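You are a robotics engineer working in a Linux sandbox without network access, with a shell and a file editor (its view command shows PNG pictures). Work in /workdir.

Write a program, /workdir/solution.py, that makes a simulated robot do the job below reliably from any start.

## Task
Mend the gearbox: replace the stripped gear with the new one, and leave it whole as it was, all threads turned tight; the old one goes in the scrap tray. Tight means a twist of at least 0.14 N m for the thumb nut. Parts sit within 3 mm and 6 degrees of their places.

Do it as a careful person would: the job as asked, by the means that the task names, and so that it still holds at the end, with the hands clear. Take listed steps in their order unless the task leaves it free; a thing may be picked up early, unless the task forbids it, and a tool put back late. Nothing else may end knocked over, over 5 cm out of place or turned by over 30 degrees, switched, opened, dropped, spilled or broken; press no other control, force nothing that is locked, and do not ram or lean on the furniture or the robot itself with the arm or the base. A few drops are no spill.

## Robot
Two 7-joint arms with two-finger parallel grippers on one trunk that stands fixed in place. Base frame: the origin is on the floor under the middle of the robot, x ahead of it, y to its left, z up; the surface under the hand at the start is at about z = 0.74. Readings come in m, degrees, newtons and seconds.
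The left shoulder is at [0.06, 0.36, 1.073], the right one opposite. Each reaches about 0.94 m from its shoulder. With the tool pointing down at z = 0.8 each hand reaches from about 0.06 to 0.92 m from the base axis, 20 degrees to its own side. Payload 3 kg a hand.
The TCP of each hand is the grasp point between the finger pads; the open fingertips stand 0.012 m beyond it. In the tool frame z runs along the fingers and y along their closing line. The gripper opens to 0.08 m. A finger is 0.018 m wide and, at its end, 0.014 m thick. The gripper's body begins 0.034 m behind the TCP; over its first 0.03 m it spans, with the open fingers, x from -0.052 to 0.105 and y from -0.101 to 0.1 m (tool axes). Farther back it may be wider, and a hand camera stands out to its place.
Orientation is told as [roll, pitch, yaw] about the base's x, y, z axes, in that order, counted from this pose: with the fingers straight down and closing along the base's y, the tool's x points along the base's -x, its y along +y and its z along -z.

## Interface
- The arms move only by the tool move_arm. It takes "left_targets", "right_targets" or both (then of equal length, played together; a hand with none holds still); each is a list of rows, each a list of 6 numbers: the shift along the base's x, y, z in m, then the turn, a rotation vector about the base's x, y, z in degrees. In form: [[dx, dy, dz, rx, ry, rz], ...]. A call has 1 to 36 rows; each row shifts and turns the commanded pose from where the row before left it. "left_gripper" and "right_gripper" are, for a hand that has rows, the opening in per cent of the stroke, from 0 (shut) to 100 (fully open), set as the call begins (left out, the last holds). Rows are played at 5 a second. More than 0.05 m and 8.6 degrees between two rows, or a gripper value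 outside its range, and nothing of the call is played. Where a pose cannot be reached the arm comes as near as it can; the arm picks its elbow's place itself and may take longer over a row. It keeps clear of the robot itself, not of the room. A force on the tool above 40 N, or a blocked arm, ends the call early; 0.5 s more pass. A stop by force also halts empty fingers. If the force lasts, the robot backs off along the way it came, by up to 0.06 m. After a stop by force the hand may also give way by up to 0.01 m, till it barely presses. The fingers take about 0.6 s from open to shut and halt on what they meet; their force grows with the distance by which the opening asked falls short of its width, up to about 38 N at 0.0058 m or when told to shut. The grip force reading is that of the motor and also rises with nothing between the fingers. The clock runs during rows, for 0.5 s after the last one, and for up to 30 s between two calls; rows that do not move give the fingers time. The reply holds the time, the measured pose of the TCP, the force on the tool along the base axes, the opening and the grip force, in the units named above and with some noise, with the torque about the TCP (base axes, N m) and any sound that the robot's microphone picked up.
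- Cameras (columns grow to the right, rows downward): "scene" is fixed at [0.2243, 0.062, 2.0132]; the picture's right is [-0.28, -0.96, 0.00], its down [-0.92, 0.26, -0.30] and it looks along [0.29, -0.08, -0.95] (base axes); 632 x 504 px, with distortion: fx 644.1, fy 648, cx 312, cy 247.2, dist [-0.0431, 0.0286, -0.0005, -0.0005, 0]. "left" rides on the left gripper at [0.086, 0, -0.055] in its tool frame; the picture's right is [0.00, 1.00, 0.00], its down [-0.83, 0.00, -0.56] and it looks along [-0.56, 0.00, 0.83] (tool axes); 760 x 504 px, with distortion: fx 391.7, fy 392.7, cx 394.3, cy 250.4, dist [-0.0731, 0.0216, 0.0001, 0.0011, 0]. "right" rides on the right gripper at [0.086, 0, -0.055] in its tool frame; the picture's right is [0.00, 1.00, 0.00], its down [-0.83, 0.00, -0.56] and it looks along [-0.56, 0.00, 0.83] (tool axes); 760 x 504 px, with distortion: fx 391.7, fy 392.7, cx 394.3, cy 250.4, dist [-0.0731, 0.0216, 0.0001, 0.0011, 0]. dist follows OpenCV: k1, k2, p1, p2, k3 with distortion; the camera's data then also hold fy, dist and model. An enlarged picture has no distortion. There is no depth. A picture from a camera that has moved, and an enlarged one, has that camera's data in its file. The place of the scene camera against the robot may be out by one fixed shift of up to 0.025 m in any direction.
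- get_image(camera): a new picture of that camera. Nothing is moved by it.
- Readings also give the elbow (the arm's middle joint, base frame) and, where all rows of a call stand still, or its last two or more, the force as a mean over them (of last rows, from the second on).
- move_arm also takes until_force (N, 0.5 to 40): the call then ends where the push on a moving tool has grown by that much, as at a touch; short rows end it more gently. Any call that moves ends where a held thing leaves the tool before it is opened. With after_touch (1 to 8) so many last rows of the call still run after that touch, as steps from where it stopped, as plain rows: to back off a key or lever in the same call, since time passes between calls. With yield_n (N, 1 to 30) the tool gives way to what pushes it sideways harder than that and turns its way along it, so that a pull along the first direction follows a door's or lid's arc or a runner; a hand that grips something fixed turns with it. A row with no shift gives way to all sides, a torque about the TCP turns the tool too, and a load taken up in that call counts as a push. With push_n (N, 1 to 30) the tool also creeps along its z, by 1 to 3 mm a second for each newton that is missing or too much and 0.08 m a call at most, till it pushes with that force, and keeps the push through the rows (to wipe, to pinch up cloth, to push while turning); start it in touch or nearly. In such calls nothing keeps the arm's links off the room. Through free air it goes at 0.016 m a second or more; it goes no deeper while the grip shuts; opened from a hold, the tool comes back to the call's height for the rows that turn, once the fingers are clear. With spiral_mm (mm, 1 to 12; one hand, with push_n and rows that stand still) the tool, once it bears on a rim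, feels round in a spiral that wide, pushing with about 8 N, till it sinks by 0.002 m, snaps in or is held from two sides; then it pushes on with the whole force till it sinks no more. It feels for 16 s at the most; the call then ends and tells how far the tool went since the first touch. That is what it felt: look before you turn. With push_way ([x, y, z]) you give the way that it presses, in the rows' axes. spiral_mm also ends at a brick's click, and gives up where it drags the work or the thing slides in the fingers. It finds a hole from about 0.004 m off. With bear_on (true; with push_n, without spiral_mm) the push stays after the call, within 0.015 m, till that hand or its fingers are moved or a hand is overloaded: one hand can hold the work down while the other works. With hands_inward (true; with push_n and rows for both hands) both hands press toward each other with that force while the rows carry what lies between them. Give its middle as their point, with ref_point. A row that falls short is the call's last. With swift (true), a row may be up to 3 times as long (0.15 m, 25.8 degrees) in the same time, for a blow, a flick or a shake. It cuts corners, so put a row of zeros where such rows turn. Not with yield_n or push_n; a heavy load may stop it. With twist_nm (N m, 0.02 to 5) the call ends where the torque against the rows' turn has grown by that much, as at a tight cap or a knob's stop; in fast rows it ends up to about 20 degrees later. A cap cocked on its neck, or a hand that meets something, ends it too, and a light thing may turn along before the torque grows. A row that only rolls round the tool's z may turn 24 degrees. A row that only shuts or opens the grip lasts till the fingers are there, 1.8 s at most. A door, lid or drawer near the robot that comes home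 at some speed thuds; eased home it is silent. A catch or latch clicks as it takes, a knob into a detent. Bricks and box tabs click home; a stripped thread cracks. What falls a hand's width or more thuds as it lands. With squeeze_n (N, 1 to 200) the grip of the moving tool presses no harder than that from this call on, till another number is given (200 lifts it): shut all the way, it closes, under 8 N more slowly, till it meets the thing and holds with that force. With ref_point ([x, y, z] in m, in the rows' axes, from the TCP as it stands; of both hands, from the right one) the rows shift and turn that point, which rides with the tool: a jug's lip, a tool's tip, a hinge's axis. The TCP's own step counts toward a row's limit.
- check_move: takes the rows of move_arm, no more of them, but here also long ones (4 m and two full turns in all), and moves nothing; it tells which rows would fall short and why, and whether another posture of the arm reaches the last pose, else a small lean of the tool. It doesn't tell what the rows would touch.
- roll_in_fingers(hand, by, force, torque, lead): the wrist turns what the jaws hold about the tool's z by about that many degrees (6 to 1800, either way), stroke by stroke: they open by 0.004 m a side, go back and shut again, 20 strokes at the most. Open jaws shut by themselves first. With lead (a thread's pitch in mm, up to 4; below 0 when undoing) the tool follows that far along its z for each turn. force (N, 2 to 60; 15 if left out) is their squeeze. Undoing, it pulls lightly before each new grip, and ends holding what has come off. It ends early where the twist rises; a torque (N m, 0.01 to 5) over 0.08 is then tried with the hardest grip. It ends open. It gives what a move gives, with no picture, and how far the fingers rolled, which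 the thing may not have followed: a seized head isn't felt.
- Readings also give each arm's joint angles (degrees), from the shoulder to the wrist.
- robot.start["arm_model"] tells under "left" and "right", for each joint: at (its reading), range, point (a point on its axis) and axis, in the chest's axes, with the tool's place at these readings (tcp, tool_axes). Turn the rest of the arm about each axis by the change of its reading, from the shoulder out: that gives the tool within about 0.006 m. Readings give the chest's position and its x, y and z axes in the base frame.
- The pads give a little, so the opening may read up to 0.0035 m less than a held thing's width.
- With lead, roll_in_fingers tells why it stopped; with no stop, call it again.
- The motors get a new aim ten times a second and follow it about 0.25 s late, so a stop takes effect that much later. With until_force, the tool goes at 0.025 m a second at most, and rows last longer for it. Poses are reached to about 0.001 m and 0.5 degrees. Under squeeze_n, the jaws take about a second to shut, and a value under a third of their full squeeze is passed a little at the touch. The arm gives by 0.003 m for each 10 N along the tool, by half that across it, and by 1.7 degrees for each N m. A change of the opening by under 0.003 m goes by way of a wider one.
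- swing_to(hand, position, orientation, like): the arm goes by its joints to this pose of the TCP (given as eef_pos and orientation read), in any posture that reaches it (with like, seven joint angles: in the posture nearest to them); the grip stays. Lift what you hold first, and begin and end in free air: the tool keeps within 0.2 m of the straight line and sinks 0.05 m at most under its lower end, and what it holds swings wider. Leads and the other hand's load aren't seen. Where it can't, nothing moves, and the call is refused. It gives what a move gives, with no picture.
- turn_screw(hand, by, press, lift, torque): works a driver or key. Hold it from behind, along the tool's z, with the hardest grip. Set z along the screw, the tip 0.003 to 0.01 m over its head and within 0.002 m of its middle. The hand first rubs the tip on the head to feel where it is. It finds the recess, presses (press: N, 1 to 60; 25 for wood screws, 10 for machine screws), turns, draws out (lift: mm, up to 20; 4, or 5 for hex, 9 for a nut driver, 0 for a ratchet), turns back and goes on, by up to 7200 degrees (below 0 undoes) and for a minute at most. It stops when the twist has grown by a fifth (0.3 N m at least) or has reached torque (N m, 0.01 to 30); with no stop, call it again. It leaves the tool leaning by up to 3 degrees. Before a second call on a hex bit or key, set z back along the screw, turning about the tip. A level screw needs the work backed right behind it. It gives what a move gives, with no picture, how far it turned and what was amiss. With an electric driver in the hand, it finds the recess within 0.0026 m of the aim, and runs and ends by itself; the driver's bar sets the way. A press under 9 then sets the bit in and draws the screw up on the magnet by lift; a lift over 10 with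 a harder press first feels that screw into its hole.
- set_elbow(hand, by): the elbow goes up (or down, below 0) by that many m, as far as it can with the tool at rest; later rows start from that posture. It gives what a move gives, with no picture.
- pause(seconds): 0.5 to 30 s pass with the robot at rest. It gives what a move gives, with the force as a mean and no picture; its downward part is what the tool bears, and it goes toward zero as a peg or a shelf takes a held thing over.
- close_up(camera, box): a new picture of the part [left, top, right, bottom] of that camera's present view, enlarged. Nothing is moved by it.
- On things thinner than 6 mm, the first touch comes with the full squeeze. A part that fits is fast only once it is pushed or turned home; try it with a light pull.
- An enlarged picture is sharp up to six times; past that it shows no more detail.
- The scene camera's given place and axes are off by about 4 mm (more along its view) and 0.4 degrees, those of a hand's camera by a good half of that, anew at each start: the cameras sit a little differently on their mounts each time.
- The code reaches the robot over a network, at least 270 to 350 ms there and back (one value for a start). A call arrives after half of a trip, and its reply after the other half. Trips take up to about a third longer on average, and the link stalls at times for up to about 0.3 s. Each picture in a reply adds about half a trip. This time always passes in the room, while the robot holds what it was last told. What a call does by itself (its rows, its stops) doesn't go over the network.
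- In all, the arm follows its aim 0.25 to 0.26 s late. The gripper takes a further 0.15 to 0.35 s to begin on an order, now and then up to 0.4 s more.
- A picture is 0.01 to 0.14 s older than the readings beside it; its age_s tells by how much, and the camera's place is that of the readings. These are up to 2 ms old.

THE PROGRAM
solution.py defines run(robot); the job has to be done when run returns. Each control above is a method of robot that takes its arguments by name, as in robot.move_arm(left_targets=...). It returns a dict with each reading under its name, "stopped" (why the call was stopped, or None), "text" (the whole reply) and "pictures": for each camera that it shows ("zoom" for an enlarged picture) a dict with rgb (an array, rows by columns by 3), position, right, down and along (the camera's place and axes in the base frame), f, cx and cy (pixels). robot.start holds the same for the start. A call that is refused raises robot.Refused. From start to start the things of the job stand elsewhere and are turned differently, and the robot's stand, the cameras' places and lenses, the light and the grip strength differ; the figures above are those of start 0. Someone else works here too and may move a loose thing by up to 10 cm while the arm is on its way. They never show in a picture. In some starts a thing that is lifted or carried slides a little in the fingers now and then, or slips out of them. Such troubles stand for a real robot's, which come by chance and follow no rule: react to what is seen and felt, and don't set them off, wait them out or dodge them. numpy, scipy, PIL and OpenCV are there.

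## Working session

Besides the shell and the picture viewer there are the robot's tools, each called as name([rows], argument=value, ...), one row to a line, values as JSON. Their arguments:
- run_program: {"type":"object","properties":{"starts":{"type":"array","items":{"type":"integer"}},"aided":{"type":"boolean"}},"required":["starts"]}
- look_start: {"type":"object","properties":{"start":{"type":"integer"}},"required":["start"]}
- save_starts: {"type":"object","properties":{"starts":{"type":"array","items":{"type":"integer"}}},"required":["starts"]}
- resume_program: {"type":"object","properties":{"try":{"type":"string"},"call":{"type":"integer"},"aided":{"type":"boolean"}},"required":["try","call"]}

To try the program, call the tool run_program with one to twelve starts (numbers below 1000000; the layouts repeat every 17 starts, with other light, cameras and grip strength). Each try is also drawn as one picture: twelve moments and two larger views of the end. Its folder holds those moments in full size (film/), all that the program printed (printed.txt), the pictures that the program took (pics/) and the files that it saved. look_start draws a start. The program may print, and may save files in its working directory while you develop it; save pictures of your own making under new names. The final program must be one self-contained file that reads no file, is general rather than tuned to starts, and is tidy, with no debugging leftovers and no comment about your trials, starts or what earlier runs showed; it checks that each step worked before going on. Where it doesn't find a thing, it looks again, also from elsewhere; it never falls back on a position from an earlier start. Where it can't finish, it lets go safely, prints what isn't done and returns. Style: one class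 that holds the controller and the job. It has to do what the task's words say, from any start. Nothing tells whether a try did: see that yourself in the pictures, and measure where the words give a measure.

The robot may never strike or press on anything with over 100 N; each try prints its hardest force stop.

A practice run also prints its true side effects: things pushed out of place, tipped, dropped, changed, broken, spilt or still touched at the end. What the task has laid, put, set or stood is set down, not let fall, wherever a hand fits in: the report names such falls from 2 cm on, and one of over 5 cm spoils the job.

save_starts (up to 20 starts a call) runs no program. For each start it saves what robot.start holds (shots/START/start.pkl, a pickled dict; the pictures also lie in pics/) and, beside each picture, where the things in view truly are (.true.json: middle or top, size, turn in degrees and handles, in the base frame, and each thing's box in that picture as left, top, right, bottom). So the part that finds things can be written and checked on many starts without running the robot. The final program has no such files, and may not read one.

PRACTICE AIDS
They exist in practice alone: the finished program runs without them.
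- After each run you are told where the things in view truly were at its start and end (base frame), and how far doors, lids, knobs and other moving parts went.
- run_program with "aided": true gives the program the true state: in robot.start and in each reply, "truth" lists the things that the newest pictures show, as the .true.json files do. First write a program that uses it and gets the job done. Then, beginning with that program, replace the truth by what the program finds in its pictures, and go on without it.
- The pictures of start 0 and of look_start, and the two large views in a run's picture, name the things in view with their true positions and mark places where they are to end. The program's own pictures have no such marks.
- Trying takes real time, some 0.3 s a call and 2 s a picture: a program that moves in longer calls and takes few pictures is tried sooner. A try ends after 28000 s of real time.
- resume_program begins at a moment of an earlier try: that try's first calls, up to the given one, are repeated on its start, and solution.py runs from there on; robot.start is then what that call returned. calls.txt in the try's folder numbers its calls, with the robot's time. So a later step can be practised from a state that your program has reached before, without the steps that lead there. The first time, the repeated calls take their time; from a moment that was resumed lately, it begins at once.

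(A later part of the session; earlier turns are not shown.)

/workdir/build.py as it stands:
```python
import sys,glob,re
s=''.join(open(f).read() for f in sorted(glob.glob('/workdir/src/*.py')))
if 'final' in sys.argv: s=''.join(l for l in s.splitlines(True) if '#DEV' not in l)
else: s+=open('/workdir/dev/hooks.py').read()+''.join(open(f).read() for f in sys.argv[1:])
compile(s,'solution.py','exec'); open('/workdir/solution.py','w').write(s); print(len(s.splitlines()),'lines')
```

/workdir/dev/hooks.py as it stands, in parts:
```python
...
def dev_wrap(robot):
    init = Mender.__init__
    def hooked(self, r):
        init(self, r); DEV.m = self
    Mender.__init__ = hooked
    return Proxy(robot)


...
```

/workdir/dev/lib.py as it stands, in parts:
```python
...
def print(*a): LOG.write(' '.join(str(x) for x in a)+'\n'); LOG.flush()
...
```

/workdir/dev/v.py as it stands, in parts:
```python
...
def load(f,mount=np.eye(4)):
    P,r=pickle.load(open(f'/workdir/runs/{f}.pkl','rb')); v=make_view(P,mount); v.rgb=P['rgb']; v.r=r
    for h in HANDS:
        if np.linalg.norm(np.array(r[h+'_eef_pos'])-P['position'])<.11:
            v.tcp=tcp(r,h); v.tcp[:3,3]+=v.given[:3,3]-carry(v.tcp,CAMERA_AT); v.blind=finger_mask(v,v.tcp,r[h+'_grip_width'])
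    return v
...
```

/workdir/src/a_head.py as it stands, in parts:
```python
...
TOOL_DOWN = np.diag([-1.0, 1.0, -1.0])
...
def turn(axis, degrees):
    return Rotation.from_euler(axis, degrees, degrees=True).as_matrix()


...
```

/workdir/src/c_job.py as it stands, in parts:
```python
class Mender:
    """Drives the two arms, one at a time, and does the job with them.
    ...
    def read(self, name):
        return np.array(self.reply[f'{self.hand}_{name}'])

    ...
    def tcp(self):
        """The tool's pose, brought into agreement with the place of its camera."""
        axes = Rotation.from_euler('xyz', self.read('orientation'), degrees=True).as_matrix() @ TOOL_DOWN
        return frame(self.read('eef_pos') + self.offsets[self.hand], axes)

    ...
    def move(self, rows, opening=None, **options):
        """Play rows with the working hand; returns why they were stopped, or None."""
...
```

```bash
cd /workdir && python3 - <<'E'
import pickle,numpy as np
np.set_printoptions(precision=3,suppress=True,linewidth=150)
s=pickle.load(open('shots/0/start.pkl','rb'))
for h in ('left','right'):
    m=s['arm_model'][h]
    for k,v in m.items(): print(h,k,np.array(v).round(3).tolist())
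E
cat > dev/hand.py <<'E'

def run(robot):
    robot = dev_wrap(robot); m = Mender(robot)
    def to(hand, pos, R, opening=None):
        m.hand = hand; now = m.tcp()
        rv = Rotation.from_matrix(R @ now[:3, :3].T).as_rotvec(degrees=True); d = np.array(pos) - now[:3, 3]
        n = int(max(np.linalg.norm(d) / .03, np.linalg.norm(rv) / 8)) + 1
        st = m.move([[*d / n, *rv / n]] * n, opening)
        t = m.tcp()
        print(hand, 'miss', (t[:3, 3] - pos) * 1e3, np.degrees(Rotation.from_matrix(R @ t[:3, :3].T).magnitude()).round(1), m.read('joint angles'), st, [l for l in m.reply['text'].split('\n') if not l.startswith(('left', 'right', 'chest', 'time', 'stop'))])
    def shot(name, hand):
        robot.pause(seconds=.5); P = robot.get_image(camera=hand)['pictures'][hand]
        cv2.imwrite(name + '.png', P['rgb'][:, :, ::-1])
        m.hand = 'right'; a = m.tcp(); m.hand = 'left'; b = m.tcp()
        pickle.dump((P, a, b), open(name + '.pkl', 'wb'))
    to('right', [.5, -.12, 1.0], TOOL_DOWN, .035)
    L = turn('x', -56) @ turn('z', 90) @ TOOL_DOWN
    to('left', [.5, .22, 1.05], turn('z', 90) @ TOOL_DOWN, .08)
    to('left', [.5, .18, 1.0], turn('x', -90) @ turn('z', 90) @ TOOL_DOWN, .08)
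    shot('h0', 'left')
    to('left', [.5, .18, 1.05], turn('x', -124) @ turn('z', 90) @ TOOL_DOWN, .08)
    shot('h1', 'left')
    to('left', [.5, .18, 1.05], turn('x', -90) @ turn('z', 90) @ TOOL_DOWN, .08)
    to('right', [.5, -.12, 1.0], turn('z', 90) @ TOOL_DOWN, .035)
    shot('h2', 'left')
    to('right', [.5, -.12, 1.0], TOOL_DOWN, .035)
    R = turn('x', 90) @ TOOL_DOWN
    to('right', [.5, -.08, .95], R, .035)
    to('left', [.5, .08, .95], turn('x', -90) @ turn('z', 90) @ TOOL_DOWN, .021)
    shot('h3', 'left')
    for y in (.04, .015, .005, 0, -.004):
        to('right', [.5, -y, .95], R); to('left', [.5, y, .95], turn('x', -90) @ turn('z', 90) @ TOOL_DOWN)
    shot('h4', 'left'); shot('h5', 'right')
E
python build.py dev/hand.py
```

```text
left at [8.54, -16.02, 7.88, 129.43, 2.37, 66.47, 15.18]
left range [[-164.0, 164.0], [-99.0, 99.0], [-164.0, 164.0], [6.0, 174.0], [-164.0, 164.0], [-33.0, 179.0], [-209.0, 119.0]]
left point [[0.06, 0.36, 0.0], [0.06, 0.36, 0.0], [-0.026, 0.373, 0.304], [0.05, 0.35, 0.326], [0.42, 0.246, 0.248], [0.42, 0.246, 0.248], [0.505, 0.223, 0.142]]
left axis [[0.0, 0.0, -1.0], [0.148, 0.989, 0.0], [0.273, -0.041, -0.961], [0.277, 0.96, 0.038], [-0.885, 0.24, 0.399], [0.262, 0.965, 0.0], [0.0, 0.0, 1.0]]
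1407 linesTraceback (most recent call last):
  File "<stdin>", line 6, in <module>
numpy._core._exceptions._UFuncOutputCastingError: Cannot cast ufunc 'multiply' output from dtype('float64') to dtype('bool') with casting rule 'same_kind'
```

run_program(starts=[0])

```text
start 0: the program ran to its end; ended at 45 s after 31 calls; force stops 0; side effects: none; picture: runs/018_start0/film.png
truly, at the start (base frame, m): new gear middle [0.725, -0.149, 0.749], turned 80.0 degrees; blue gear middle [0.675, -0.001, 0.792], turned -103.0 degrees; output gear middle [0.668, -0.033, 0.81], turned -103.0 degrees; red bridge middle [0.675, -0.001, 0.81], turned -103.0 degrees; thumb nut middle [0.695, 0.089, 0.822], turned -103.0 degrees; thumb nut middle [0.655, -0.091, 0.822], turned -103.0 degrees; round horn middle [0.668, -0.033, 0.826], turned -103.0 degrees; stripped gear middle [0.682, 0.031, 0.781], turned -103.0 degrees; scrap tray top [0.531, 0.032, 0.744], turned 157.0 degrees; lithium cell middle [0.555, -0.375, 0.778], turned -103.0 degrees; lithium cell middle [0.516, -0.366, 0.778], turned -103.0 degrees; lithium cell middle [0.477, -0.357, 0.778], turned -103.0 degrees; lithium cell middle [0.544, -0.421, 0.778], turned -103.0 degrees; silver thumb nut middle [0.66, -0.387, 0.746], turned -103.0 degrees; lithium cell middle [0.438, -0.348, 0.778], turned -103.0 degrees; lithium cell middle [0.466, -0.404, 0.778], turned -103.0 degrees
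truly, at the end (base frame, m): new gear middle [0.725, -0.149, 0.749], turned 80.0 degrees; blue gear middle [0.675, -0.001, 0.792], turned -103.0 degrees; output gear middle [0.668, -0.033, 0.81], turned -103.0 degrees; red bridge middle [0.675, -0.001, 0.81], turned -103.0 degrees; thumb nut middle [0.695, 0.089, 0.822], turned -103.0 degrees; thumb nut middle [0.655, -0.091, 0.822], turned -103.0 degrees; round horn middle [0.668, -0.033, 0.826], turned -103.0 degrees; stripped gear middle [0.682, 0.031, 0.781], turned -103.0 degrees; scrap tray middle [0.531, 0.032, 0.751], turned 157.0 degrees; cell holder middle [0.491, -0.385, 0.751], turned -103.0 degrees
right miss [ 1.5 -1.   0.1] 0.3 [ 15.2  -2.8  13.2 133.    0.5  49.7  28.2] None []
left miss [-0.4 -0.8 -0.2] 0.1 [ -1.3 -14.   18.4 136.6   5.2  56.9 103.8] None []
left miss [ 0.8 -0.1  1.1] 0.5 [  0.7  10.   -4.6 140.5  87.4  92.6  29.3] None []
left miss [ 0.6  0.  -1.2] 0.8 [ -4.8  22.6  -0.5 137.1  97.8 123.3  24.3] None []
left miss [-1.1  1.4 -0.5] 0.6 [ -0.9   2.9  -3.3 141.7  87.1  92.9  35.2] None []
right miss [-0.8  1.1 -0.4] 0.4 [ 17.4  -2.8  11.3 133.1   0.8  49.7 -62.2] None []
right miss [0.5 0.1 0.1] 0.2 [ 15.   -2.8  13.6 133.1   0.7  49.6  28.3] None []
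right miss [ 0.2 -0.8  0.6] 0.4 [  6.6  18.4   3.5 137.4  99.   85.1 -66.6] None []
left miss [-1.8 -0.5 -1.9] 0.3 [  6.4  18.6   4.  137.4  98.6  84.6  23.6] None []
right miss [ 1.  -1.1 -1.4] 0.4 [  9.3  20.    6.1 135.1 102.6  82.1 -66.3] None []
left miss [1.3 0.9 2.8] 0.4 [  9.   19.2   6.7 135.4 102.7  81.4  24.5] None []
right miss [0.8 0.4 0.2] 0.3 [ 11.2  20.3   8.  134.  105.9  79.2 -66. ] None []
left miss [ 0.3 -0.4 -1.5] 0.4 [ 10.6  20.8   8.4 134.  106.   79.8  23.2] None []
right miss [-0.2 -0.8  0. ] 0.3 [ 11.6  21.    8.5 133.4 106.4  79.2 -66. ] None []
left miss [ 0.4  0.2 -0.3] 0.4 [ 11.3  21.    9.  133.5 107.   79.   23.4] None []
right miss [-0.9  0.5 -0.5] 0.4 [ 12.1  21.2   8.9 133.1 107.1  78.7 -66.1] None []
left miss [ 0.4 -0.6  0.3] 0.4 [ 11.7  21.1   9.3 132.8 106.8  78.2  23.8] None []
right miss [-1.1  0.6 -0.3] 0.4 [ 12.5  21.1   9.2 133.  108.   78.  -66.7] None []
left miss [ 0.5 -0.3 -0.7] 0.4 [ 12.   21.4   9.5 132.5 107.2  77.9  23.7] None []
```

```bash
cd /workdir && ls && wc -l src/*.py dev/*.py && cat build.py && cat src/a_head.py
```

```text
build.py
dev
pics
runs
shots
solution.py
src
start0
  141 src/a_head.py
  403 src/b_vision.py
  740 src/c_job.py
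   39 dev/drop.py
   17 dev/e.py
   33 dev/hand.py
   90 dev/hooks.py
   71 dev/lib.py
   16 dev/mont.py
   28 dev/ortho.py
   13 dev/t1.py
    9 dev/t10.py
   13 dev/t2.py
   14 dev/t3.py
   16 dev/t4.py
   27 dev/t5.py
   19 dev/t6.py
   22 dev/t7.py
   13 dev/t8.py
   26 dev/t9.py
   36 dev/v.py
 1786 total
import sys,glob,re
s=''.join(open(f).read() for f in sorted(glob.glob('/workdir/src/*.py')))
if 'final' in sys.argv: s=''.join(l for l in s.splitlines(True) if '#DEV' not in l)
else: s+=open('/workdir/dev/hooks.py').read()+''.join(open(f).read() for f in sys.argv[1:])
compile(s,'solution.py','exec'); open('/workdir/solution.py','w').write(s); print(len(s.splitlines()),'lines')
"""Replace the stripped gear of the gearbox and build the gearbox up again.

The gearbox frame has u along the bridge (toward the horn), v across it (away
from the robot) and z up from the table top.  A part's frame has its origin in
the middle of its underside.  Poses are 4 x 4 matrices; lengths are in metres.
"""
from types import SimpleNamespace as Record

import cv2
import numpy as np
from scipy.ndimage import gaussian_filter1d, maximum_filter1d
from scipy.optimize import least_squares
from scipy.spatial.transform import Rotation

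MM = 0.001
UP = np.array([0.0, 0.0, 1.0])

# The robot.
HANDS = ('left', 'right')
TOOL_DOWN = np.diag([-1.0, 1.0, -1.0])
CAMERA_AT = np.array([0.086, 0.0, -0.055])
FINGERTIP = 12 * MM
STROKE = 80 * MM
ARM_LENGTH, WRIST_ABOVE, WRIST_BEHIND = 0.718, 0.207, 0.088
SPIN_LIMIT = 144.0

# The bench and the gearbox.
TABLE_ABOUT = 0.74
TRAVEL_HEIGHT, CARRY_HEIGHT = 0.14, 0.04
POST, SHAFT = 91.9 * MM, 32.9 * MM
TRAY_SIZE, TRAY_RIM, TRAY_FLOOR = (0.108, 0.084), 22 * MM, 4 * MM
HORN_DOTS, HORN_DOT_RING = 12, 12.7 * MM
THREAD_PITCH, THREAD_LENGTH = 0.8 * MM, 5 * MM
TIGHT_ENOUGH, TIGHT_AIM = 0.18, 0.22
FOUND = 0.4
MAP_CELL, MAP_CORNER, MAP_SIZE = 5 * MM, np.array([-0.55, -0.40]), (141, 221)


def shape(colour, grip, drums=(), bores=(), block=None):
    """A part's form from sizes in mm.

    grip is (height of the TCP, width), drums are (radius, foot, top, kind of edge), bores are (u, radius, z),
    and a block is (half length, half width, height).  The slack is how far the part can slide and still be held.
    """
    drums = [(r * MM, z0 * MM, z1 * MM, kind) for r, z0, z1, kind in drums]
    block = None if block is None else np.array(block) * MM
    radius, height = (max(drums)[0], drums[-1][2]) if drums else block[1:]
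    return Record(colour=colour, grip=grip[0] * MM, width=grip[1] * MM, drums=drums, block=block,
                  bores=np.array(bores).reshape(-1, 3) * MM, radius=radius, height=height,
                  slack=height - grip[0] * MM + FINGERTIP)


DISC, PINION = (23.1, 0, 8, 'toothed'), (7.9, 8, 18, 'faint')
HORN = shape('yellow', (14, 33.3), [(16.4, 0, 13, 'sharp')])
NUT = shape('yellow', (15.5, 20.6), [(7, 0, 2.5, 'faint'), (10.5, 2.5, 11.6, 'sharp')], [(0, 2.7, 11.6)])
BRIDGE = shape('red', (14, 29.8), block=(104, 15, 12),
               bores=[(-91.9, 2.8, 12), (-32.9, 2.8, 12), (0, 2.8, 12), (32.9, 9.5, 12), (91.9, 2.8, 12)])
OUTPUT_GEAR = shape('black', (23, 16.7), [DISC, (8.5, 8, 26, 'sharp'), (5, 26, 36, 'sharp')])
BLUE_GEAR = shape('blue', (22.2, 16.5), [DISC, PINION, (5.5, 18, 21, 'faint')], [(0, 2.8, 21)])
SLEEVE = shape('grey', (14, 11.6), [(6, 0, 12.4, 'sharp')], [(0, 3.2, 12.4)])
OLD_GEAR = shape('brown', (22.2, 16.5), [DISC, PINION], [(0, 2.8, 18)])
NEW_GEAR = shape('white', (22.2, 16.5), [DISC, PINION], [(0, 2.8, 18)])

# Name, form, place along u, height of the seat and of the pin's tip (mm), in the order of taking apart.
PARTS = (('horn', HORN, SHAFT, 79, 88),
         ('right nut', NUT, POST, 76, 84.5),
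         ('left nut', NUT, -POST, 76, 84.5),
         ('bridge', BRIDGE, 0.0, 64, 88),
         ('output gear', OUTPUT_GEAR, SHAFT, 52, 72),
         ('blue gear', BLUE_GEAR, 0.0, 42, 72),
         ('sleeve', SLEEVE, -SHAFT, 50, 72),
         ('stripped gear', OLD_GEAR, -SHAFT, 32, 72),
         ('new gear', NEW_GEAR, -SHAFT, 32, 72))


# ---------------------------------------------------------------- geometry

def turn(axis, degrees):
    return Rotation.from_euler(axis, degrees, degrees=True).as_matrix()


def frame(origin, axes=np.eye(3)):
    pose = np.eye(4)
    pose[:3, :3], pose[:3, 3] = axes, origin
    return pose


def carry(pose, points):
    return np.asarray(points) @ pose[:3, :3].T + pose[:3, 3]


def shifted(pose, by):
    return frame(pose[:3, 3] + by, pose[:3, :3])


def raised(pose, z):
    """The pose, moved up or down to the level z."""
    return shifted(pose, UP * (z - pose[2, 3]))


def heading(pose):
    """Turn of a frame about the vertical, in degrees, read from its y axis."""
    return np.degrees(np.arctan2(-pose[0, 1], pose[1, 1]))


def tool_pose(position, yaw, pitch=0.0):
    return frame(position, turn('z', yaw) @ turn('y', pitch) @ TOOL_DOWN)


def wrap(angle, period=360.0):
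    return (angle + period / 2) % period - period / 2


def apart(first, second):
    """Level distance between two poses."""
    return np.hypot(*(first - second)[:2, 3])


def ring(radius, z, angles):
    return np.stack([radius * np.cos(angles), radius * np.sin(angles), np.full(len(angles), z)], -1)


def lattice(xs, ys, step):
    """Level points that fill a rectangle."""
    lines = [np.linspace(*ends, int(round(abs(ends[1] - ends[0]) / step)) + 1) for ends in (xs, ys)]
    return np.stack(np.meshgrid(*lines, [0.0]), -1).reshape(-1, 3)


def grid_of_shifts(reach, step):
    ends = np.array([-1, 1]) * round(reach / step) * step
    return lattice(ends, ends, step)


def hull(form, margin=0.0):
    """Points on the form's outer edges, set out by a margin."""
    if form.block is not None:
        length, width, height = form.block + [margin, margin, 0]
        return np.vstack([lattice([-length, length], [-width, width], 0.007) + UP * z for z in (0, height)])
    angles = np.linspace(0, 2 * np.pi, 24, endpoint=False)
    return np.vstack([ring((radius + margin) * share, z, angles)
                      for radius, *levels, _ in form.drums for z in levels for share in (1, 0.65, 0.3)])
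```

```bash
cd /workdir && cat src/b_vision.py
```

```text
# ---------------------------------------------------------------- pictures

def make_view(picture, mount=np.eye(4)):
    """A picture in logarithmic colours, with its camera's pose corrected by the mount's error."""
    axes = Rotation.from_matrix(np.array([picture['right'], picture['down'], picture['along']]).T).as_matrix()
    given = frame(picture['position'], axes)
    image = np.log(picture['rgb'].astype(np.float32) + 10)
    dist = picture.get('dist')
    lens = np.array([[picture['f'], 0, picture['cx']], [0, picture.get('fy', picture['f']), picture['cy']], [0, 0, 1]])
    return Record(given=given, pose=given @ mount, lens=lens, dist=np.zeros(5) if dist is None else np.array(dist),
                  image=image, blurred={}, blind=np.zeros(image.shape[:2], bool))


def project(view, points, pose=None):
    pose = view.pose if pose is None else pose
    local = (np.asarray(points) - pose[:3, 3]) @ pose[:3, :3]
    depth = np.maximum(local[..., 2], 1e-3)
    x, y = np.clip(local[..., 0] / depth, -2, 2), np.clip(local[..., 1] / depth, -2, 2)
    k1, k2, p1, p2, k3 = view.dist
    rr = x * x + y * y
    gain = 1 + rr * (k1 + rr * (k2 + rr * k3))
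    x, y = x * gain + 2 * p1 * x * y + p2 * (rr + 2 * x * x), y * gain + p1 * (rr + 2 * y * y) + 2 * p2 * x * y
    return np.stack([view.lens[0, 0] * x + view.lens[0, 2], view.lens[1, 1] * y + view.lens[1, 2]], -1)


def cast(view, pixels, z):
    """Where the rays of these pixels meet the level z."""
    flat = cv2.undistortPoints(np.asarray(pixels, float).reshape(-1, 1, 2), view.lens, view.dist).reshape(-1, 2)
    rays = np.c_[flat, np.ones(len(flat))] @ view.pose[:3, :3].T
    eye = view.pose[:3, 3]
    return eye + rays * ((z - eye[2]) / np.minimum(rays[:, 2], -1e-3))[:, None]


def pixels_per_metre(view, point):
    return view.lens[0, 0] / max((point - view.pose[:3, 3]) @ view.pose[:3, 2], 0.03)


def smoothed(view, sigma):
    sigma = round(2 ** (round(2 * np.log2(max(sigma, 0.7))) / 2), 2)
    if sigma not in view.blurred:
        view.blurred[sigma] = cv2.GaussianBlur(view.image, (0, 0), sigma)
    return view.blurred[sigma], sigma


def sample(image, pixels):
    count = pixels.size // 2
    rows = np.zeros((-(-count // 1024) * 1024, 2), np.float32)
    rows[:count] = pixels.reshape(-1, 2)
    values = cv2.remap(image, rows.reshape(-1, 1024, 2), None, cv2.INTER_LINEAR, borderMode=cv2.BORDER_REPLICATE)
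    return values.reshape(len(rows), -1)[:count].reshape(pixels.shape[:-1] + image.shape[2:])


def in_sight(view, pixels):
    height, width = view.blind.shape
    x, y = np.rint(pixels[..., 0]).astype(int), np.rint(pixels[..., 1]).astype(int)
    inside = (x > 2) & (x < width - 3) & (y > 2) & (y < height - 3)
    return inside & ~view.blind[np.clip(y, 0, height - 1), np.clip(x, 0, width - 1)]


def table_colour(view):
    """The picture's usual near-grey colour, which is that of the table."""
    colours = view.image[::6, ::6][~view.blind[::6, ::6]]
    grey = np.ptp(colours, axis=1) < 0.3
    return np.median(colours[grey] if grey.mean() > 0.1 else colours, axis=0)


def likeness(view, colour):
    """For each pixel, from 0 to 1: how well its difference from the table's colour fits a colour's name."""
    step = smoothed(view, 0.7)[0] - table_colour(view)
    red, blue, light = step[..., 0] - step[..., 1], step[..., 2] - step[..., 1], step.mean(-1)
    tint = np.hypot(red, blue)
    margins = {'yellow': (-blue - 0.45, red - 0.02, 0.7 - red), 'red': (red - 0.6,),
               'blue': (blue - red - 0.45, blue - 0.1), 'green': (-red - 0.2, -blue - 0.15),
               'brown': (red - 0.15, -blue - 0.15), 'black': (-light - 0.25, 0.4 - tint),
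               'white': (light, 0.35 - tint), 'grey': (0.35 - tint,)}[colour]
    return (np.clip(np.min(margins, axis=0) / 0.2 + 0.5, 0, 1) * ~view.blind).astype(np.float32)


# ---------------------------------------------------------------- outlines of parts

def hidden(form, points, eye):
    """Which points the form hides from the eye, all in the form's frame."""
    ray = eye - points
    covered = np.zeros(len(points), bool)
    spans = [(z0, z1, r) for r, z0, z1, _ in form.drums] or [(0, form.height, None)]
    for z0, z1, radius in spans:
        rise = np.maximum(ray[:, 2], 1e-6)
        lo, hi = np.maximum((z0 - points[:, 2]) / rise, 0.004), (z1 - points[:, 2]) / rise
        for share in np.linspace(0, 1, 9):
            at = points + ray * (lo + share * (hi - lo))[:, None]
            if radius is None:
                inside = np.all(np.abs(at[:, :2]) < form.block[:2] - 0.2 * MM, axis=1)
            else:
                inside = np.hypot(at[:, 0], at[:, 1]) < radius - 0.2 * MM
            covered |= inside & (hi > lo)
    return covered


def outline(view, form, pose, others=()):
    """The form's edges that the camera sees: points and tangents in the form's frame, and which are toothed."""
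    eye = carry(np.linalg.inv(pose), view.pose[:3, 3])
    points, tangents, toothed = [], [], []

    def add(at, along, kind='sharp'):
        points.append(at)
        tangents.append(np.broadcast_to(along, at.shape))
        toothed.append(np.full(len(at), kind == 'toothed'))

    def circle(radius, z, kind='sharp', u=0.0):
        angles = np.linspace(0, 2 * np.pi, int(np.clip(radius / MM * 4, 20, 48)), endpoint=False)
        add(ring(radius, z, angles) + [u, 0, 0], ring(1, 0, angles + np.pi / 2), kind)

    for radius, z0, z1, kind in form.drums:
        if kind == 'faint':
            continue
        circle(radius, z1, kind)
        if radius == form.radius:
            circle(radius, z0, kind)
        spread = np.arccos(min(radius / max(np.hypot(eye[0], eye[1]), 1e-6), 1.0))
        if kind == 'sharp' and spread > 0.5:
            for z in np.linspace(z0, z1, 6)[1:-1]:
                add(ring(radius, z, np.arctan2(eye[1], eye[0]) + np.array([-spread, spread])), UP)
    for u, radius, z in form.bores:
        circle(radius, z, u=u)
    if form.block is not None:
        length, width, height = form.block
        for side in (-1, 1):
            for z in (0, height):
                add(np.linspace([-length, side * width, z], [length, side * width, z], 34)[1:-1], [1.0, 0, 0])
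                add(np.linspace([side * length, -width, z], [side * length, width, z], 14)[1:-1], [0, 1.0, 0])
    points, tangents, toothed = np.vstack(points), np.vstack(tangents), np.concatenate(toothed)
    keep = ~hidden(form, points, eye)
    for other, at in others:
        inverse = np.linalg.inv(at)
        keep &= ~hidden(other, carry(inverse @ pose, points), carry(inverse, view.pose[:3, 3]))
    return points[keep], tangents[keep], toothed[keep]


def across(view, points, tangents):
    """Pixels of edge points, and the unit normals of the edges in the picture."""
    pixels = project(view, points)
    along = project(view, points + tangents * 0.2 * MM) - pixels
    along /= np.maximum(np.linalg.norm(along, axis=-1, keepdims=True), 1e-9)
    return pixels, np.stack([along[:, 1], -along[:, 0]], -1)


def edge_steps(view, pixels, normals, toothed, scale, blur):
    """The colour step across the edge at each pixel (..., edge point, 2)."""
    steps = np.zeros(pixels.shape[:-1], np.float32)
    for group, width in ((~toothed, blur), (toothed, max(blur, 1.1 * MM))):
        if group.any():
            image, sigma = smoothed(view, width * scale)
            at, off = pixels[..., group, :], normals[group] * sigma
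            steps[..., group] = np.linalg.norm(sample(image, at + off) - sample(image, at - off), axis=-1)
    return steps


def match(view, form, pose, shifts, blur, others=(), contrast=0.15, teeth=1.0):
    """For each shift of the pose: how well the picture shows the form's edges there, from 0 to 1.

    An edge of this contrast counts half, and teeth is the weight of toothed edges.
    """
    points, tangents, toothed = outline(view, form, pose, others)
    if len(points) < 12:
        return np.zeros(len(shifts))
    points = carry(pose, points)
    _, normals = across(view, points, tangents @ pose[:3, :3].T)
    pixels = project(view, points + shifts[:, None])
    steps = edge_steps(view, pixels, normals, toothed, pixels_per_metre(view, pose[:3, 3]), blur)
    weights = np.where(toothed, teeth, 1.0)
    seen = in_sight(view, pixels) * weights
    return (seen * steps ** 2 / (steps ** 2 + contrast ** 2)).sum(1) / np.maximum(seen.sum(1), 0.6 * weights.sum())


def fit(view, form, pose, moved, spread, others=(), start=2.0 * MM):
    """Fit the outline to the picture's edges.

    moved(pose, x) is the pose changed by the free values x, which are expected to lie within spread of zero.
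    Returns the fitted pose, x, and the share of the outline that lies on edges.
    """
    spread = np.asarray(spread, float)
    x, share = np.zeros(len(spread)), 0.0
    scale = pixels_per_metre(view, pose[:3, 3])
    for reach in np.geomspace(start, 0.7 * MM, 5):
        now = moved(pose, x)
        points, tangents, toothed = outline(view, form, now, others)
        pixels, normals = across(view, carry(now, points), tangents @ now[:3, :3].T)
        seen = in_sight(view, pixels)
        if seen.sum() < 12:
            return pose, x, 0.0
        points, toothed, pixels, normals = points[seen], toothed[seen], pixels[seen], normals[seen]
        span = np.where(toothed, max(reach, 1.6 * MM), max(reach, 1.5 / scale)) * scale
        grid = np.linspace(-1, 1, 21)
        steps = edge_steps(view, pixels + grid[:, None, None] * (normals * span[:, None]), normals, toothed, scale, 0.25 * MM)
        peaks = (steps[1:-1] >= steps[:-2]) & (steps[1:-1] > steps[2:])
        merit = peaks * np.minimum(steps[1:-1], 0.4) * (1 - 0.6 * grid[1:-1, None] ** 2)
        best, index = merit.argmax(0) + 1, np.arange(len(points))
        before, top, after = steps[best - 1, index], steps[best, index], steps[best + 1, index]
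        offset = (grid[best] + 0.05 * np.clip((after - before) / (2 * top - before - after + 1e-9), -1, 1)) * span
        weight = (merit.max(0) > 0) * top ** 2 / (top ** 2 + 0.1 ** 2)
        slope = np.stack([((project(view, carry(moved(pose, x + 0.01 * d), points)) - pixels) * normals).sum(1) * 100
                          for d in np.diag(spread)], -1)
        noise = 0.4 * span
        change = np.zeros(len(x))
        for _ in range(4):
            miss = (offset - slope @ change) / noise
            trust = weight / (1 + miss ** 2) ** 2 / noise ** 2 / 4
            change = np.linalg.solve(slope.T @ (slope * trust[:, None]) + np.eye(len(x)),
                                     slope.T @ (trust * offset) - x / spread)
        x = x + change * spread
        share = float(np.mean(weight * (np.abs(offset - slope @ change) < 0.55 * span)))
    return moved(pose, x), x, share


def slid_and_turned(pose, x):
    return frame(pose[:3, 3] + [x[0], x[1], 0], turn('z', x[2]) @ pose[:3, :3])


def settle(view, form, pose, reach, others=()):
    """The level shift within reach that fits best; returns the pose and the share of its outline on edges."""
    shifts = grid_of_shifts(reach, 0.75 * MM)
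    pose = shifted(pose, shifts[match(view, form, pose, shifts, 0.5 * MM, others).argmax()])
    spread = [3 * MM, 3 * MM, 1e-6 if form.block is None else 3.0]
    pose, _, share = fit(view, form, pose, slid_and_turned, spread, others, 1.2 * MM if form.block is None else 3 * MM)
    return pose, share


def horn_dots(view, pose):
    """Centre the horn on its ring of dark dots; returns its pose, turned so that x meets a dot, and their contrast."""
    angles = np.linspace(0, 2 * np.pi, 10 * HORN_DOTS, endpoint=False)
    light = smoothed(view, 0.4 * MM * pixels_per_metre(view, pose[:3, 3]))[0][..., 1].copy()
    wave = np.exp(1j * HORN_DOTS * angles)
    for reach, step in ((2.0 * MM, 0.4 * MM), (0.4 * MM, 0.08 * MM)):
        shifts = grid_of_shifts(reach, step)
        beat = -sample(light, project(view, carry(pose, ring(HORN_DOT_RING, HORN.height, angles)) + shifts[:, None])) @ wave
        best = np.abs(beat).argmax()
        pose = shifted(pose, shifts[best])
    phase = np.degrees(np.angle(beat[best])) / HORN_DOTS
    return pose @ frame([0, 0, 0], turn('z', phase)), 2 * np.abs(beat[best]) / len(angles)


# ---------------------------------------------------------------- finding things

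def find_gearbox(view, table):
    """The gearbox frame, from two nuts and a horn in a row on a red bar; None if the picture has no such row."""
    _, _, stats, centres = cv2.connectedComponentsWithStats((likeness(view, 'yellow') > 0.5).astype(np.uint8))
    spots = cast(view, centres[1:], table + 0.085) if len(centres) > 1 else np.zeros((0, 3))
    sizes = np.array([2 * np.sqrt(area / np.pi) / pixels_per_metre(view, spot) for spot, area in zip(spots, stats[1:, 4])])
    spots = spots[(sizes > 0.012) & (sizes < 0.06)]
    red, best, best_merit = likeness(view, 'red'), None, 0.35
    for first in spots:
        for last in spots:
            length = np.linalg.norm(last - first)
            if abs(length - 2 * POST) > 0.02:
                continue
            along = (last - first) / length
            box = frame([*(first + last)[:2] / 2, table], turn('z', np.degrees(np.arctan2(along[1], along[0]))))
            miss = np.linalg.norm(spots - carry(box, [SHAFT, 0, 0.085]), axis=1).min()
            bar = carry(box, np.linspace([-0.075, 0, 0.076], [0.005, 0, 0.076], 20))
            merit = sample(red, project(view, bar)).mean() - miss / 0.03 - abs(length - 2 * POST) / 0.06
            if merit > best_merit:
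                best, best_merit = box, merit
    return best


def patches(view, colour, z):
    """Each patch of a colour, laid on the level z: the frame of the rectangle round it, its length and its width."""
    mask = cv2.morphologyEx((likeness(view, colour) > 0.5).astype(np.uint8), cv2.MORPH_CLOSE, np.ones((5, 5), np.uint8))
    for contour in cv2.findContours(mask, cv2.RETR_EXTERNAL, cv2.CHAIN_APPROX_NONE)[0]:
        if cv2.contourArea(contour) > 60:
            middle, (length, width), angle = cv2.minAreaRect(cast(view, contour, z)[:, :2].astype(np.float32))
            yield frame([*middle, z], turn('z', angle + 90 * (width > length))), max(length, width), min(length, width)


def find_tray(view, table):
    """The frame of the scrap tray, on the table; None unless the picture shows all of it."""
    for pose, length, width in patches(view, 'green', table + TRAY_RIM / 2):
        ray = pose[:3, 3] - view.pose[:3, 3]
        walls = TRAY_RIM * np.abs(ray @ pose[:3, :2]) / -ray[2]
        rim = carry(pose, lattice(np.array([-0.48, 0.48]) * length, np.array([-0.48, 0.48]) * width, 0.01))
        if np.abs([length, width] - walls - TRAY_SIZE).max() < 0.012 and in_sight(view, project(view, rim)).mean() > 0.97:
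            return raised(pose, table)
    return None


def face(form):
    """Points on the form's upper faces, where it shows its colour."""
    if form.block is not None:
        return lattice([-0.085, 0.085], [-0.011, 0.011], 0.022) + UP * form.height
    return ring(0.7 * form.radius, max(form.drums)[2], np.arange(12) * np.pi / 6)


def find_part(view, form, near, reach, allowed=None):
    """The best fit of an upright part on the level of the pose near, within reach of it and where allowed(places).

    Returns its pose and its merit, from 0 to 1.
    """
    colours, guesses = likeness(view, form.colour), [near]
    if form.block is not None:
        guesses = [frame(near[:3, 3], turn('z', half) @ pose[:3, :3]) for half in (0, 180)
                   for pose, length, width in patches(view, form.colour, near[2, 3] + form.height)
                   if length > 0.1 and width > 0.015 and apart(pose, near) < reach + 0.06]
    best, best_merit = near, 0.0
    for guess in guesses:
        shifts = grid_of_shifts(reach, 2 * MM)
        shifts = shifts[allowed(guess[:3, 3] + shifts)] if allowed else shifts
        if not len(shifts):
            continue
        pixels = project(view, carry(guess, face(form)) + shifts[:, None])
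        colour = (sample(colours, pixels) * in_sight(view, pixels)).mean(1)
        shifts, colour = shifts[colour > 0.55], colour[colour > 0.55]
        score = colour * match(view, form, guess, shifts, 0.8 * MM) if len(shifts) else np.zeros(1)
        for _ in range(4):
            index = score.argmax()
            if score[index] < 0.12:
                break
            pose, share = settle(view, form, shifted(guess, shifts[index]), 2.5 * MM)
            if share * colour[index] > best_merit:
                best, best_merit = pose, share * colour[index]
            score[np.linalg.norm(shifts - shifts[index], axis=1) < 8 * MM] = 0
    return best, best_merit


def slide_in_hand(view, form, pose):
    """How far below this pose the held part hangs."""
    drops = np.arange(-4 * MM, form.slack, 0.25 * MM)
    shifts = (lattice([-0.7 * MM, 0.7 * MM], [-0.7 * MM, 0.7 * MM], 0.7 * MM) - drops[:, None, None] * UP).reshape(-1, 3)
    scores = match(view, form, pose, shifts, 0.3 * MM, contrast=0.4, teeth=0.2)
    return drops[scores.reshape(len(drops), -1).mean(1).argmax()]


def bare_table(view):
    """The pixels that show nothing but the table top."""
    image = smoothed(view, 1.4)[0]
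    step = image - table_colour(view)
    slope = np.sqrt(sum(cv2.Sobel(image, -1, *way, scale=1 / 8) ** 2 for way in ((1, 0), (0, 1))).sum(-1))
    plain = (np.ptp(step, axis=-1) < 0.16) & ~view.blind
    plain &= slope < max(0.018, 3.5 * np.median(slope[plain])) if plain.any() else False
    plain = cv2.erode(plain.astype(np.uint8), np.ones((5, 5), np.uint8))
    count, labels, stats, _ = cv2.connectedComponentsWithStats(plain, connectivity=4)
    bare = np.zeros(plain.shape, np.uint8)
    for label in range(1, count):
        area = labels == label if stats[label, cv2.CC_STAT_AREA] > 0.04 * plain.size else None
        if area is not None and abs(np.median(step[area])) < 0.3:
            bare[area] = 1
    return cv2.dilate(cv2.morphologyEx(bare, cv2.MORPH_CLOSE, np.ones((3, 3), np.uint8)), np.ones((7, 7), np.uint8)) > 0


def finger_mask(view, tcp, width):
    """The pixels that the fingers cover at this opening."""
    mask = np.zeros(view.blind.shape, np.uint8)
    pad = [(x, y, z) for x in (0.0, 0.010) for y in (0.0, 0.016) for z in (-0.012, 0.013)]
    shank = [(x, y, z) for x in (-0.012, 0.012) for y, z in ((0.006, 0.012), (0.016, 0.012), (0.008, -0.034), (0.034, -0.034))]
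    for side in (-1, 1):
        for corners in (pad, shank):
            pixels = project(view, carry(tcp, (np.array(corners) + [0, width / 2, 0]) * [1, side, 1]))
            cv2.fillConvexPoly(mask, cv2.convexHull(pixels.astype(np.int32)), 1)
    return mask > 0


def landmarks(view, box):
    """The tops of the horn and the nuts that the picture shows near their seats.

    Each is (view, point in the gearbox frame, pixel, pixels per metre, the horn's turn or None).
    """
    for _, form, u, seat, _ in PARTS[:3]:
        pose = box @ frame([u, 0, seat * MM])
        if not in_sight(view, project(view, carry(pose, ring(form.radius, form.height, np.arange(8))))).all():
            continue
        pose, merit = find_part(view, form, pose, 14 * MM)
        pose, contrast = horn_dots(view, pose) if form is HORN else (pose, 1.0)
        if merit > FOUND and contrast > 0.1:
            yield (view, [u, 0, seat * MM + form.height], project(view, carry(pose, UP * form.height)),
                   pixels_per_metre(view, pose[:3, 3]), heading(pose) if form is HORN else None)


def adjust(marks, box):
    """The camera's error on its mount and the gearbox frame that best explain the landmarks, and each one's miss."""
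    spread = np.array([2 * MM, 2 * MM, 4 * MM, 0.005, 0.005, 0.005, 0.02, 0.02, 0.01, 3.0])

    def unpack(x):
        x = x * spread
        return (frame(x[:3], Rotation.from_rotvec(x[3:6]).as_matrix()),
                frame(box[:3, 3] + x[6:9], turn('z', x[9]) @ box[:3, :3]))

    def misses(x):
        mount, moved = unpack(x)
        return np.array([project(view, carry(moved, point), view.given @ mount) - pixel for view, point, pixel, _, _ in marks])

    scales = np.array([mark[3] for mark in marks])[:, None]
    x = least_squares(lambda x: np.r_[(misses(x) / np.hypot(0.3, 0.1 * MM * scales)).ravel(), x],
                      np.zeros(len(spread)), loss='soft_l1', f_scale=2).x
    return (*unpack(x), np.linalg.norm(misses(x) / scales, axis=1))


def hand_underside(opening):
    """Points of the hand's underside in the tool frame, with a margin all round: fingers, body and camera."""
    half = opening / 2
    fingers = lattice([-0.012, 0.012], [half - 0.002, half + 0.018], 0.008) + UP * FINGERTIP
    shanks = lattice([-0.014, 0.014], [half + 0.018, half + 0.036], 0.009) - UP * 0.010
    return np.vstack([fingers, fingers * [1, -1, 1], shanks, shanks * [1, -1, 1],
                      lattice([-0.056, 0.056], [-0.108, 0.108], 0.012) - UP * 0.034,
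                      lattice([0.068, 0.116], [-0.036, 0.036], 0.012) - UP * 0.040])
```

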